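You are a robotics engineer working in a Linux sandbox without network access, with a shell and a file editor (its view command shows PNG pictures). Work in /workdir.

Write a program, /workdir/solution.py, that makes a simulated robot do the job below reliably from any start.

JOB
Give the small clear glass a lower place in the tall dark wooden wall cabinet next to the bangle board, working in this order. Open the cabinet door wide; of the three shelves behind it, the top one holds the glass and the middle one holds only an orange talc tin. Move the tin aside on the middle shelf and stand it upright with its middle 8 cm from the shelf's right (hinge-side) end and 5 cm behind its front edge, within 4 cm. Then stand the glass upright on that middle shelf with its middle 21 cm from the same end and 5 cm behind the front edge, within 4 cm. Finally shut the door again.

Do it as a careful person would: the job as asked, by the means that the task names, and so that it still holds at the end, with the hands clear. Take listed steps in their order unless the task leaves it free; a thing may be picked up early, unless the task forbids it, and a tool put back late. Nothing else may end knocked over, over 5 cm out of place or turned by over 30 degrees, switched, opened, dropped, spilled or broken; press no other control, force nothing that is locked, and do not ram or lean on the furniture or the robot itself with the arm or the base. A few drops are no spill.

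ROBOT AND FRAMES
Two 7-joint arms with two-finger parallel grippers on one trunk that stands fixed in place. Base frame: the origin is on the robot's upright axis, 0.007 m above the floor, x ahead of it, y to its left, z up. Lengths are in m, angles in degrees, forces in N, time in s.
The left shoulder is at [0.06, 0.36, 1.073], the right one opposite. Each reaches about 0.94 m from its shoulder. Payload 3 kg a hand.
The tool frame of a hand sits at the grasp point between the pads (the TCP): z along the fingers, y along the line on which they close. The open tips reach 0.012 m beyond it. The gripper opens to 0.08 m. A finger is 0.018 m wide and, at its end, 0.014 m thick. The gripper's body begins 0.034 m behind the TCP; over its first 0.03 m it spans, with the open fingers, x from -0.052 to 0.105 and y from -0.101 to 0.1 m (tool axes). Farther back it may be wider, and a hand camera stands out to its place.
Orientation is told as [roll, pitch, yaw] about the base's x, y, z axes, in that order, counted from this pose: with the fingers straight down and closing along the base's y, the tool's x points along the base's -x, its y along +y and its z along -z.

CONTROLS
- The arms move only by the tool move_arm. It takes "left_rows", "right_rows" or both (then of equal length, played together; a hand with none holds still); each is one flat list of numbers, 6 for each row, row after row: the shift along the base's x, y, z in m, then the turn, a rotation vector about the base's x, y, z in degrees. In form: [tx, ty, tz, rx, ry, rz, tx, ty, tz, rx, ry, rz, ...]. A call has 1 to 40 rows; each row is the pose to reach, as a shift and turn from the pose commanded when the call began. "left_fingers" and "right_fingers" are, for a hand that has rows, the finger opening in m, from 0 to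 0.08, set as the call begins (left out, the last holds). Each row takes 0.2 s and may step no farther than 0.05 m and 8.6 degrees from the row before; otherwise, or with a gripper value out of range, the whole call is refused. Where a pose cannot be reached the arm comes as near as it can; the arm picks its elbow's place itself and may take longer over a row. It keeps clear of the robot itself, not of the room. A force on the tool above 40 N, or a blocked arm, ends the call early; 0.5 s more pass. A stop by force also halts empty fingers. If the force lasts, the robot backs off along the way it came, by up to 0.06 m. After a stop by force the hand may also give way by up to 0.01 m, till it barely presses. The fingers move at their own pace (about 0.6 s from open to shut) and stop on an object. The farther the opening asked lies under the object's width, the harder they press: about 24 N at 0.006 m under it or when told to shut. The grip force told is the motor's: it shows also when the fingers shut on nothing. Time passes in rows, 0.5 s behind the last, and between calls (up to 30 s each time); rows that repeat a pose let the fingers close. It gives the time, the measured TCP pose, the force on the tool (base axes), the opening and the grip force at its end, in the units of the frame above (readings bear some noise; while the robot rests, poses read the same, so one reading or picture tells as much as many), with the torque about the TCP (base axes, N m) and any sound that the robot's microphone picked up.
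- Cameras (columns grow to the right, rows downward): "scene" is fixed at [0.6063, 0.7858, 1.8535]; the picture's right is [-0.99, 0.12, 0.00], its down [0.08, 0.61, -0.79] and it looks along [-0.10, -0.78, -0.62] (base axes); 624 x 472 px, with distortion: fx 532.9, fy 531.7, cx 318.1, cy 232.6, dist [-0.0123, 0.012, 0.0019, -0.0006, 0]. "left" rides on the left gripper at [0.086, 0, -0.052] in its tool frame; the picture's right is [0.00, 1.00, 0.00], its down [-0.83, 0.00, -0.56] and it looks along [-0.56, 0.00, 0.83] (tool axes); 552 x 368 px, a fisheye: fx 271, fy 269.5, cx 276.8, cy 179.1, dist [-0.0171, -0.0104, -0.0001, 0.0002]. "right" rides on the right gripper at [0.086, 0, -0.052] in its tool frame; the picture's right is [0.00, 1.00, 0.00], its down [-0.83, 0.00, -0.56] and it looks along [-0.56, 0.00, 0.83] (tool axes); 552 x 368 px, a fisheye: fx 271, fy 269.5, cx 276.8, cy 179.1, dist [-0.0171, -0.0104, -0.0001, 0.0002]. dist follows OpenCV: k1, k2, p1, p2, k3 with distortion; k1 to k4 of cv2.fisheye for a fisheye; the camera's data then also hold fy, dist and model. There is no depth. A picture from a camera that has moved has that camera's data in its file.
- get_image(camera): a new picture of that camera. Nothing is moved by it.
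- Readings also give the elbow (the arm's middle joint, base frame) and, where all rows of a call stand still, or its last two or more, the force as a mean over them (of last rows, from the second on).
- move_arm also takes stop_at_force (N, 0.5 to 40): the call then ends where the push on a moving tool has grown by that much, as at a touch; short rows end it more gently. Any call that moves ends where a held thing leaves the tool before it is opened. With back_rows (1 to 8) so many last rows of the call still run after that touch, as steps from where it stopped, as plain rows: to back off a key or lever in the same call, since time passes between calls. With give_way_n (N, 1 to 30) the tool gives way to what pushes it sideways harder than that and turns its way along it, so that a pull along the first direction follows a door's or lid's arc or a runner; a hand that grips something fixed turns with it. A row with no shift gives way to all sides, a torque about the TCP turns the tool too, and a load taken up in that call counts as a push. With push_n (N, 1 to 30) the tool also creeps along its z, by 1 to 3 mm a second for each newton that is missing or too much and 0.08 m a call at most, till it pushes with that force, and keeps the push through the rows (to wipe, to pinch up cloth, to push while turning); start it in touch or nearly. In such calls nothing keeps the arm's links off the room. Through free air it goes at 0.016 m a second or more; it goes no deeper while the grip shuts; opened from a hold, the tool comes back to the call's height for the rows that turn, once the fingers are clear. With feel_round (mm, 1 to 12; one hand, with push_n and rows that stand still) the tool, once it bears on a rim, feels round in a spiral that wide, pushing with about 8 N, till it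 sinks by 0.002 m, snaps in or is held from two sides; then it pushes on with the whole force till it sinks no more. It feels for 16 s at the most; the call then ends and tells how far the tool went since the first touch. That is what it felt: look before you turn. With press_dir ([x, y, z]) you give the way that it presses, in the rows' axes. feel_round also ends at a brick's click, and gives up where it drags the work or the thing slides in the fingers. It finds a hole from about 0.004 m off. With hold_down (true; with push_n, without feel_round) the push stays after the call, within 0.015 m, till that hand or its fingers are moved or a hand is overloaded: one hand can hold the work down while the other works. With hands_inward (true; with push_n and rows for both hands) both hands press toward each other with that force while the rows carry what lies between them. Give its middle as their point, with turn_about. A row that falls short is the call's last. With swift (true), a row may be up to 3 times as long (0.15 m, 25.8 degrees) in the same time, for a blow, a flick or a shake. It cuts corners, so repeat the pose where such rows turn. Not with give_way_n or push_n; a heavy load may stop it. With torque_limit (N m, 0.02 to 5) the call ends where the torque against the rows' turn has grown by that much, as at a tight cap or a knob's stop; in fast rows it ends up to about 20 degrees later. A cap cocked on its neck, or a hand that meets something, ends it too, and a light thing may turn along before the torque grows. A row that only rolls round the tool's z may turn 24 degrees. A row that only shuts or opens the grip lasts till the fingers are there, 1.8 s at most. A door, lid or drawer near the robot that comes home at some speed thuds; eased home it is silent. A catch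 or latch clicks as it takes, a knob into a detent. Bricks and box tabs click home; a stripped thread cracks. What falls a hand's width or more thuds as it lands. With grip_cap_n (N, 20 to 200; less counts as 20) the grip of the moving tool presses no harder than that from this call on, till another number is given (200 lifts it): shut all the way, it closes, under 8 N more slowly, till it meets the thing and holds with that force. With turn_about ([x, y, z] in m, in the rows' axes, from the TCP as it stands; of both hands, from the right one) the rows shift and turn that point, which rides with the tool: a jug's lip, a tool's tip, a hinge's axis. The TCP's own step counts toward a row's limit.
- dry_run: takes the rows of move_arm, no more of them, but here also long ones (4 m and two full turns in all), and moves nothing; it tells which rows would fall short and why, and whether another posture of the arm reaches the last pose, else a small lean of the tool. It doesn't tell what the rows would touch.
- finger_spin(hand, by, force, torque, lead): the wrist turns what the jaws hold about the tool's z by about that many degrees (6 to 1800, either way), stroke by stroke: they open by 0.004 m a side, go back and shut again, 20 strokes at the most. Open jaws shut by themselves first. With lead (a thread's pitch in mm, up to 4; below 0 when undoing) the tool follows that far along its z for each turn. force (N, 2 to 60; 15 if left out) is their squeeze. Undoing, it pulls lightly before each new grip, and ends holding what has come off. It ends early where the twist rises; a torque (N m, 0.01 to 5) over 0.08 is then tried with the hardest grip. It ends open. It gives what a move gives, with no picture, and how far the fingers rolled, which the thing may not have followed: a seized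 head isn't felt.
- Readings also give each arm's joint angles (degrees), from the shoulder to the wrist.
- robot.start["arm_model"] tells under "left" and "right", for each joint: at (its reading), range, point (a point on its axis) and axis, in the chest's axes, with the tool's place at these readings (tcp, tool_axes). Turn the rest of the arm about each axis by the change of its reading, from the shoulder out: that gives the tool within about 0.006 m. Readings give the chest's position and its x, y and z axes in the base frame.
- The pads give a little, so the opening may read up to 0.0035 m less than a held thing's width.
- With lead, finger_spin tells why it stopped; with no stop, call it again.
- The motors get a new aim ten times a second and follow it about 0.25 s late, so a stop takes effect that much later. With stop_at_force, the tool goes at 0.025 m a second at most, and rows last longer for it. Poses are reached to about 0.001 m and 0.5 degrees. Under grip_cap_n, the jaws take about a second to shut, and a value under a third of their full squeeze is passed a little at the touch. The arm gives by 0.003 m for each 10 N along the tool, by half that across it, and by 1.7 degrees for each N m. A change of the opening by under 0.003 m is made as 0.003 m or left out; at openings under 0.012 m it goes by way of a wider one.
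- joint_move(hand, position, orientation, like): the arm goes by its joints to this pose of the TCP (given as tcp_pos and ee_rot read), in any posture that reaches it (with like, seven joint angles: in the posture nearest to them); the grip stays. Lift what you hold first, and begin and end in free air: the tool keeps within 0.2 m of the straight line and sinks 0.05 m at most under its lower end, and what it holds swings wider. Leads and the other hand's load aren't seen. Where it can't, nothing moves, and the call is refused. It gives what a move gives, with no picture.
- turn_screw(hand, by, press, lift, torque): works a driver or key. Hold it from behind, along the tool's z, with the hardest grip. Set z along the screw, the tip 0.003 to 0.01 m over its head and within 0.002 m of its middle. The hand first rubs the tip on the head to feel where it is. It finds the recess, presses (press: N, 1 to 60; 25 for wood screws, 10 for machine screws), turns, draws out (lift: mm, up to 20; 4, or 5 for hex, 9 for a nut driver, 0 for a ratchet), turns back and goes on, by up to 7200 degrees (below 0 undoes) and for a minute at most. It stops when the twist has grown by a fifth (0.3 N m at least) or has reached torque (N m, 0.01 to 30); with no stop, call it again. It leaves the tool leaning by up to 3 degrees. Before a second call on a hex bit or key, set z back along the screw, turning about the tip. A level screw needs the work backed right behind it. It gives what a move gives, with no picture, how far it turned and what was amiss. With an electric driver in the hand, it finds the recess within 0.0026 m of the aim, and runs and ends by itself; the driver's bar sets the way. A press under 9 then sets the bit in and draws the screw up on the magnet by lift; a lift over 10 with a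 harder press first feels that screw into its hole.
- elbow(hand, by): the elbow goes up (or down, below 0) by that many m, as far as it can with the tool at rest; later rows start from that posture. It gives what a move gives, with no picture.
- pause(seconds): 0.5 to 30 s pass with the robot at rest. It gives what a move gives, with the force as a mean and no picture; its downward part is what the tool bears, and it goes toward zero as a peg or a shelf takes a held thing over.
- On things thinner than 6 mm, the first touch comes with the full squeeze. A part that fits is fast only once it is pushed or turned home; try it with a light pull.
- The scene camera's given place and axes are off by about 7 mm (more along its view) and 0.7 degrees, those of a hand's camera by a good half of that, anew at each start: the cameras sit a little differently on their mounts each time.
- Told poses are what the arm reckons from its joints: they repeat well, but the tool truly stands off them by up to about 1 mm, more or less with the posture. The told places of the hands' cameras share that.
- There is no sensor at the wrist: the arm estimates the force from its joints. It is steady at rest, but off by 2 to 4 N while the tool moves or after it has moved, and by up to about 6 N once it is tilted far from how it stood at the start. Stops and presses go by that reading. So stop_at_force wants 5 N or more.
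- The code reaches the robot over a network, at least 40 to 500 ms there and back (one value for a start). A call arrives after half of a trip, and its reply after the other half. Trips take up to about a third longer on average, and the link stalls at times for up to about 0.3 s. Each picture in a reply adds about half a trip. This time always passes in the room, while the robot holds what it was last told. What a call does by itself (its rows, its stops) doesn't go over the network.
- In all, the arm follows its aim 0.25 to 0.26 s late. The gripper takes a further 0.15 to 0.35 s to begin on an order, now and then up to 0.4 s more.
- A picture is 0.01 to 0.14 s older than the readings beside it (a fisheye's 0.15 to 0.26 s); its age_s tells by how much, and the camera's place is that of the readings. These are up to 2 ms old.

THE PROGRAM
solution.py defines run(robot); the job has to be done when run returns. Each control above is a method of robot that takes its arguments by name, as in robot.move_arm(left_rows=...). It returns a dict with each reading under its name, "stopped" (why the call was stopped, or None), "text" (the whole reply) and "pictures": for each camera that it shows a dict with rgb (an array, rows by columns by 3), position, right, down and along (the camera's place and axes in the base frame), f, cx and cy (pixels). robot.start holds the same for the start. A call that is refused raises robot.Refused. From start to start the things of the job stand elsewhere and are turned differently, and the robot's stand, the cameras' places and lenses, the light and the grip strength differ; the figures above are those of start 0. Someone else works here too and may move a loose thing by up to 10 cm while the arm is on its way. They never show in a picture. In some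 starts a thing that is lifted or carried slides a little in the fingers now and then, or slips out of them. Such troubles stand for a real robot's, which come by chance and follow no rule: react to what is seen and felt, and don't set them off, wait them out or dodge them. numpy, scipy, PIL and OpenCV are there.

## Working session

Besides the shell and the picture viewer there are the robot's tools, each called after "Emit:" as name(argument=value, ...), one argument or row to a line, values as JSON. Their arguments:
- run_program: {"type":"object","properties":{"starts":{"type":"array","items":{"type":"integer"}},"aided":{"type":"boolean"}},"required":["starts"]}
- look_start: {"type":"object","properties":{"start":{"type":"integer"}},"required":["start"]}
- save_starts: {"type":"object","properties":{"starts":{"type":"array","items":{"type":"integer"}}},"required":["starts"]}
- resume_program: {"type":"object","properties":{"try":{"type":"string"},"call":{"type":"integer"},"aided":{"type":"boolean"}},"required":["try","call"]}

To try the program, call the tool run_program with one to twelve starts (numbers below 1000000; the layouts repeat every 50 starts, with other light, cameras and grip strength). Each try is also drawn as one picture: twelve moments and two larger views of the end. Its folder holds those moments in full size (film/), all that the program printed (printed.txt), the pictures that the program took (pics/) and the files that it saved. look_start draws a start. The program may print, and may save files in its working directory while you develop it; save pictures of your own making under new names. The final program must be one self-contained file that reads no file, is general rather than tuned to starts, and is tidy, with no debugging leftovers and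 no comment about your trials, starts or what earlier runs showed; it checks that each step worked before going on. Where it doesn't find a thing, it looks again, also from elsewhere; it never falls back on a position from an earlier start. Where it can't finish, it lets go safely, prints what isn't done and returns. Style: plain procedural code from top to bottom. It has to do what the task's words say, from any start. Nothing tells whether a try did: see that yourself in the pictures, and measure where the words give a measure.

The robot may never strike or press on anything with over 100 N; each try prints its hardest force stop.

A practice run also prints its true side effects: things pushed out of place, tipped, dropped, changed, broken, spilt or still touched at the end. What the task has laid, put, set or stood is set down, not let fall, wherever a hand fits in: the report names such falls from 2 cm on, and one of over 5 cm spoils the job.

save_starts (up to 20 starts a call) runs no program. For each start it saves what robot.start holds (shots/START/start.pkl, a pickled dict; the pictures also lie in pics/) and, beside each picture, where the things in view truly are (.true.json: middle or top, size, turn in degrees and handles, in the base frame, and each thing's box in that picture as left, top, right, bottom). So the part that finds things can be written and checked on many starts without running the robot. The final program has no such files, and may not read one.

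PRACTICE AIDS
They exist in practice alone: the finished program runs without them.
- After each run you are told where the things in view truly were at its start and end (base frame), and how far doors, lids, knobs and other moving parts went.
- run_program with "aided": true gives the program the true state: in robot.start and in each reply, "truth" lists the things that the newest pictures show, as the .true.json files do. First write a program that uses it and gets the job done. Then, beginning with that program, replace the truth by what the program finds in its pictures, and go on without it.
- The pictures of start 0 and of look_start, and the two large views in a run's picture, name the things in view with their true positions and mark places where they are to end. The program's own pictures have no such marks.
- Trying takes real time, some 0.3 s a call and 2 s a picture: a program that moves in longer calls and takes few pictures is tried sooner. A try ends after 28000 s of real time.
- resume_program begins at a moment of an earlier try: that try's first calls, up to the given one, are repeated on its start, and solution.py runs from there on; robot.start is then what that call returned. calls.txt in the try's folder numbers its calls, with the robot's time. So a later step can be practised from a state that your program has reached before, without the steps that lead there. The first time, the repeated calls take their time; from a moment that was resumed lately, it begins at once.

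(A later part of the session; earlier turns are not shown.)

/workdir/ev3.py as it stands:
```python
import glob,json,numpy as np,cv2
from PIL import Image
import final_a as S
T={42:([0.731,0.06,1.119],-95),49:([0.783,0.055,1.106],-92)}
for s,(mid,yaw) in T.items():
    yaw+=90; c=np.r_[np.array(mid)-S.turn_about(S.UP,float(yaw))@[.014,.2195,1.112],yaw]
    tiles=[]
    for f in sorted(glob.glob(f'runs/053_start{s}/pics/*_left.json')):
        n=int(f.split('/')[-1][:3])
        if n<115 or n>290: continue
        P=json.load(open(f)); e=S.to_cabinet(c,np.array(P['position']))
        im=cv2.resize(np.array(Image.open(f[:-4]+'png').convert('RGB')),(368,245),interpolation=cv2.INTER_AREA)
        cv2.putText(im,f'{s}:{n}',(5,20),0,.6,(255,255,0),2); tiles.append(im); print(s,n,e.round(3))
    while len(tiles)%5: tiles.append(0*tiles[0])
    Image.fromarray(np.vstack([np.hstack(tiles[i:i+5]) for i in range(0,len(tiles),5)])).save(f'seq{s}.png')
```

View /workdir/seq42.png

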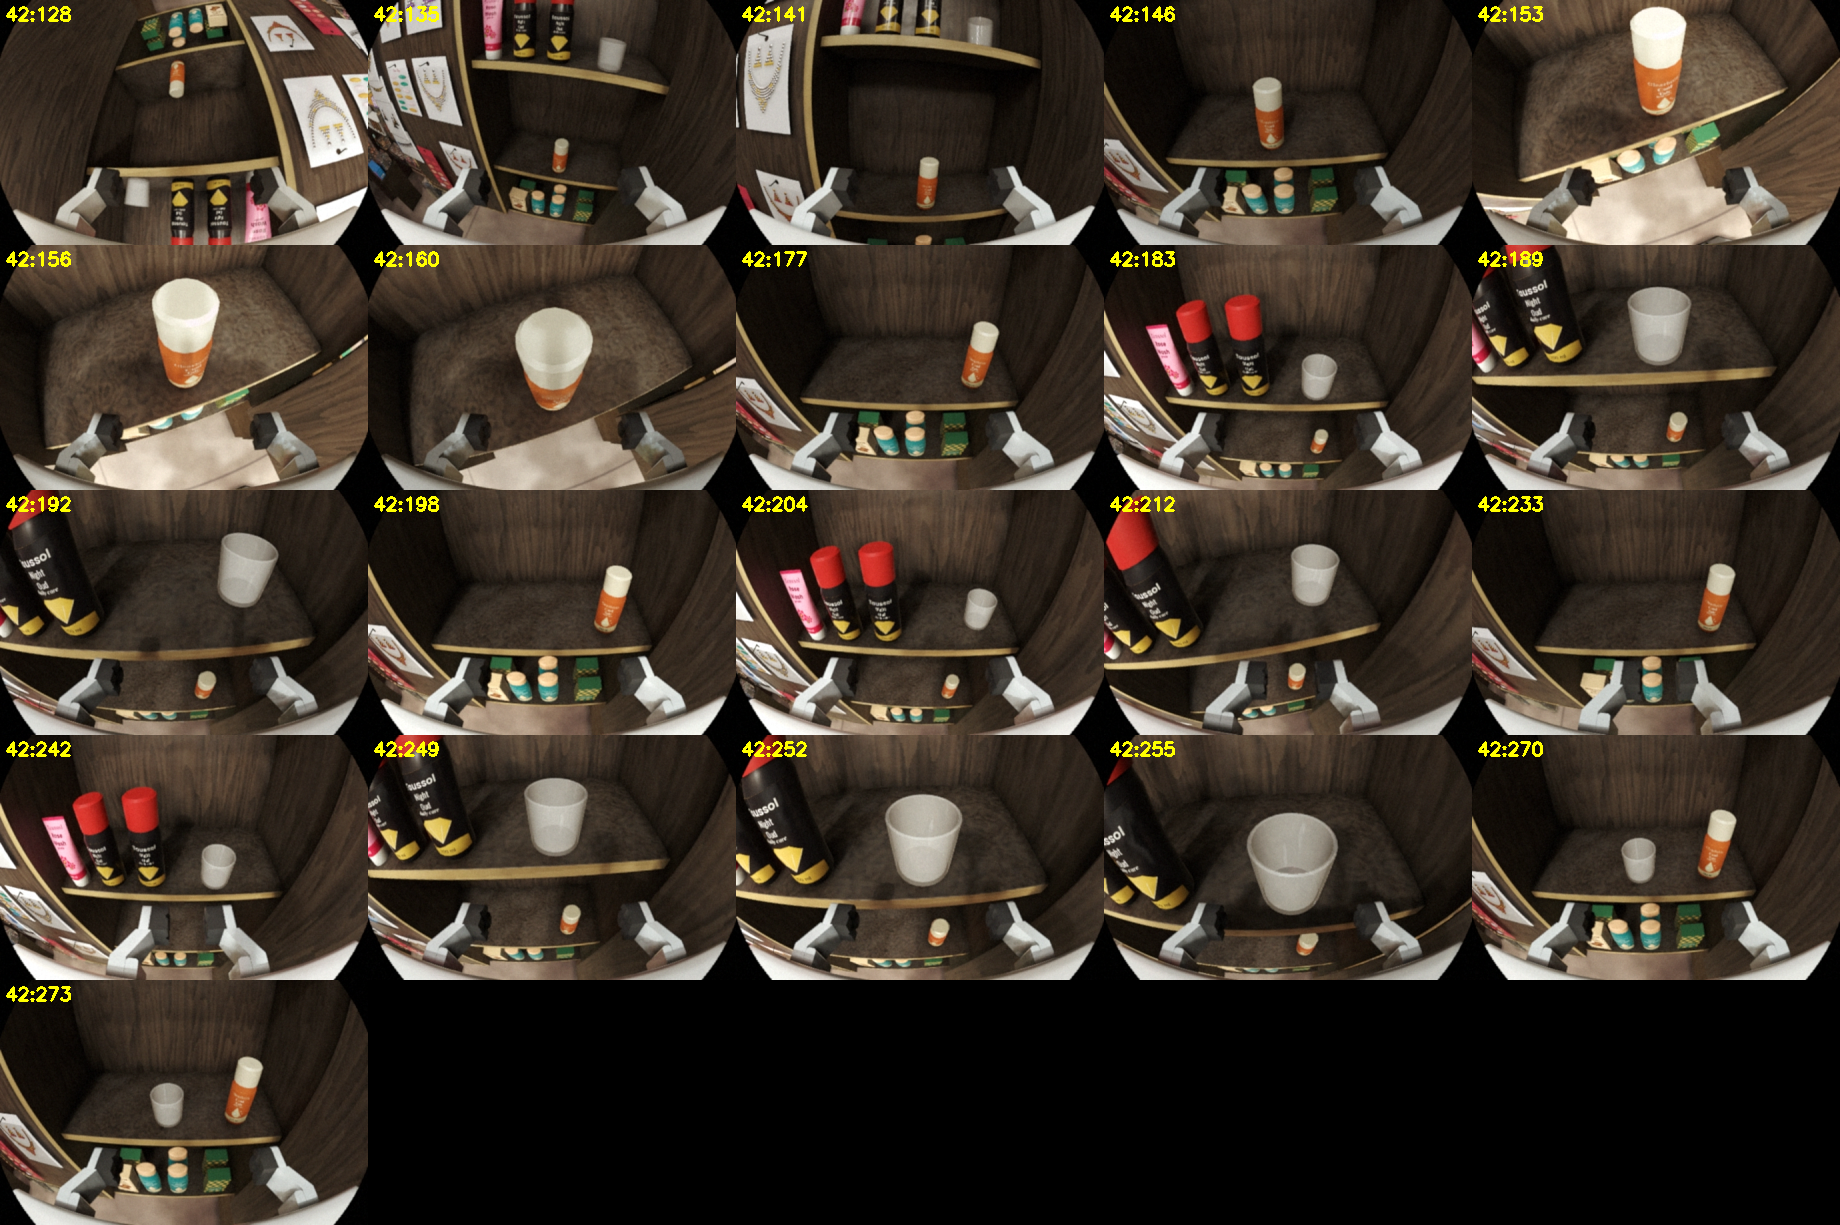

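View /workdir/seq49.png

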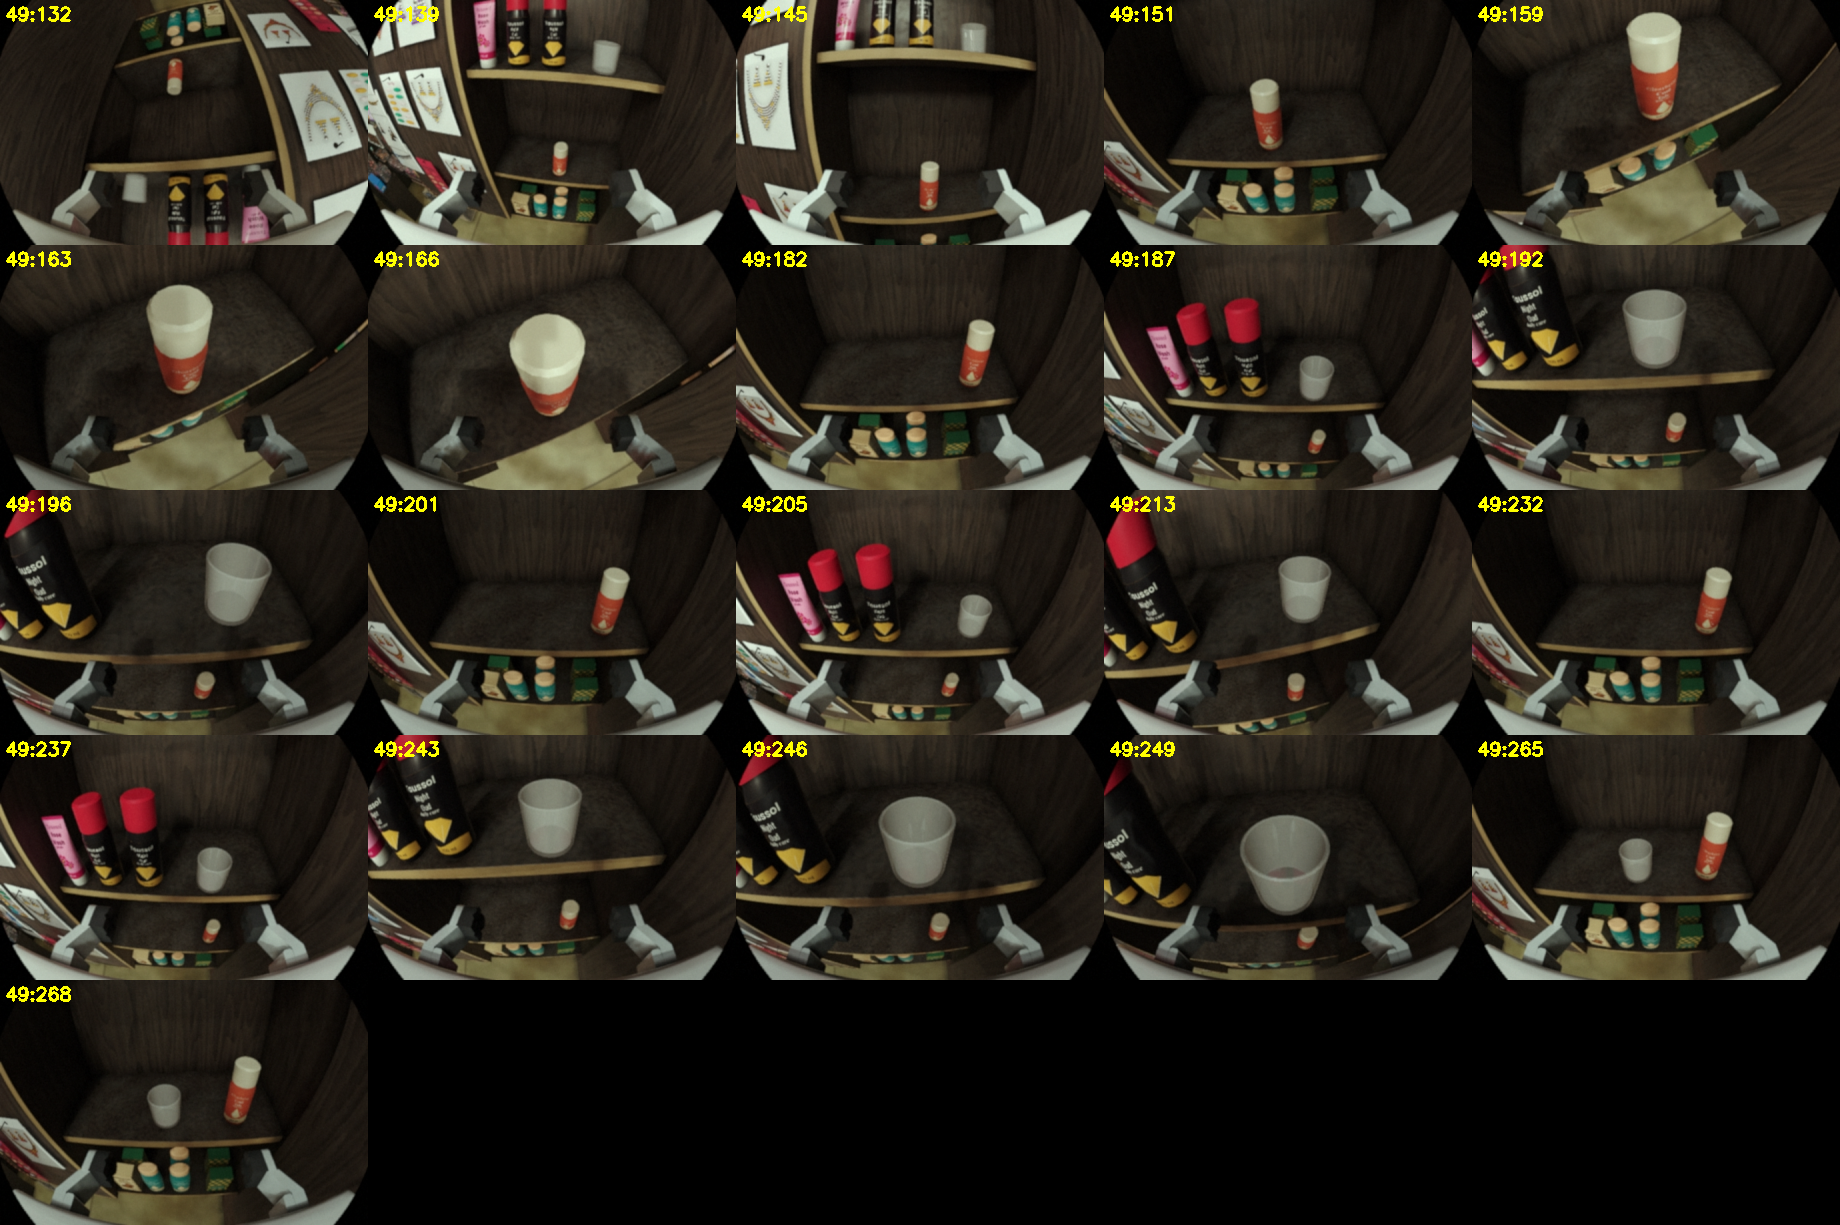

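```bash
cd /workdir && sed -e 's/^T=.*/T={48:([0.751,0.121,1.118],-92)}/' -e 's/n>290/n>215/' ev3.py > ev4.py && python ev4.py && cmp solution.py runs/053_start48/solution.py && echo same; grep -n -i -E "open\(|pickle|truth|DEV|\.load|imwrite|\.save" solution.py
```

```text
48 126 [-0.299  0.354  1.394]
48 132 [-0.298  0.192  1.448]
48 139 [-0.282  0.279  1.241]
48 144 [-0.143  0.195  1.205]
48 152 [-0.013  0.259  1.152]
48 156 [0.019 0.246 1.151]
48 159 [0.044 0.237 1.151]
48 175 [-0.141  0.184  1.215]
48 180 [-0.139  0.194  1.579]
48 185 [-0.066  0.144  1.459]
48 189 [-0.031  0.143  1.458]
48 192 [-0.005  0.142  1.458]
48 208 [-0.137  0.188  1.207]
48 211 [-0.143  0.185  1.21 ]
same
```

View /workdir/seq48.png

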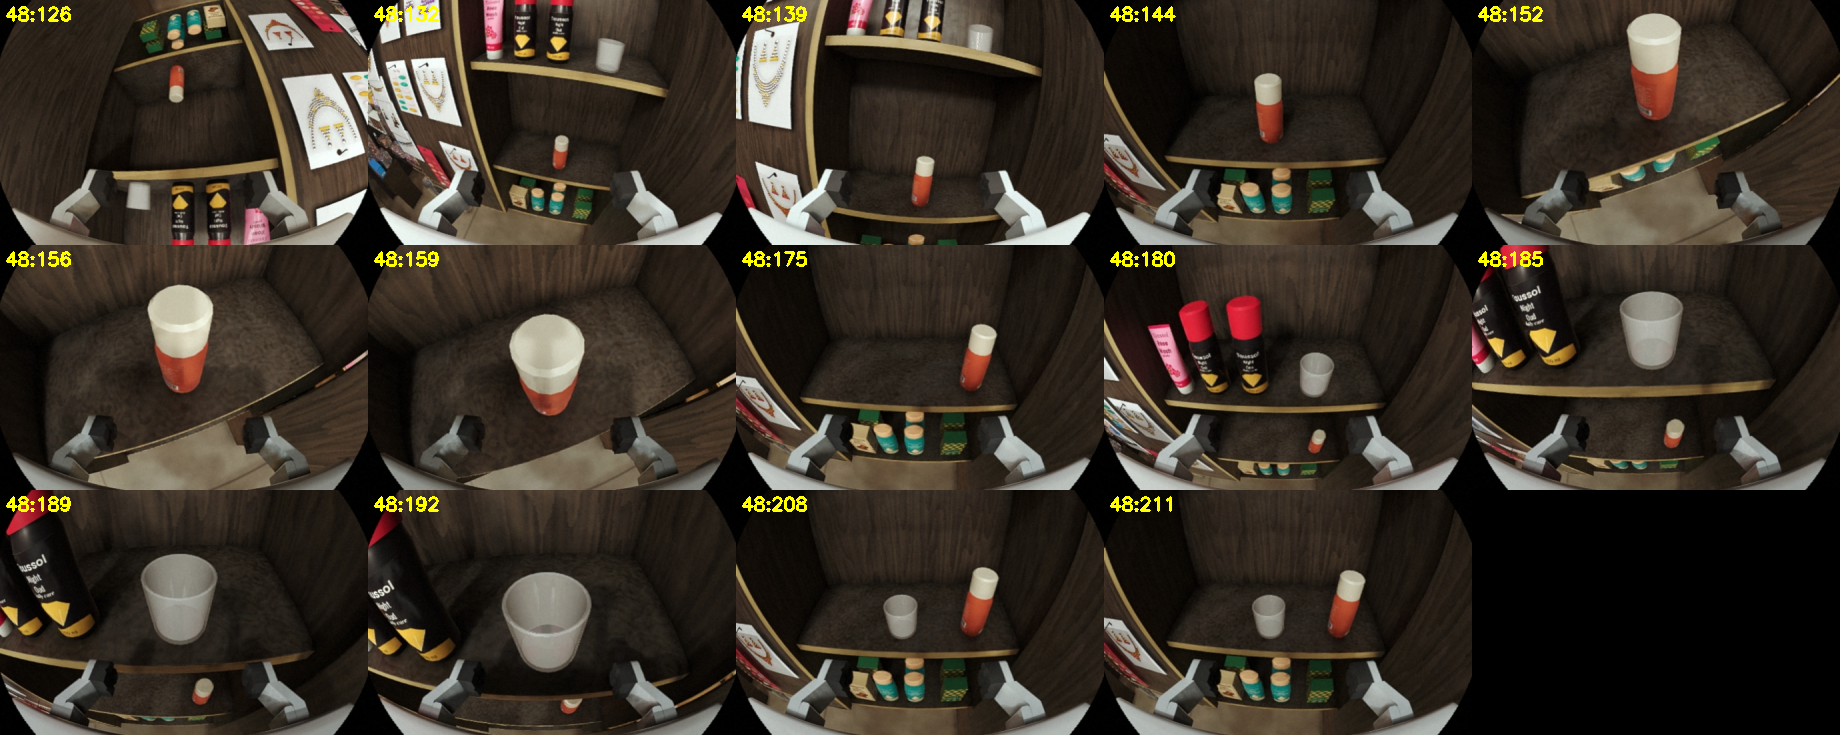

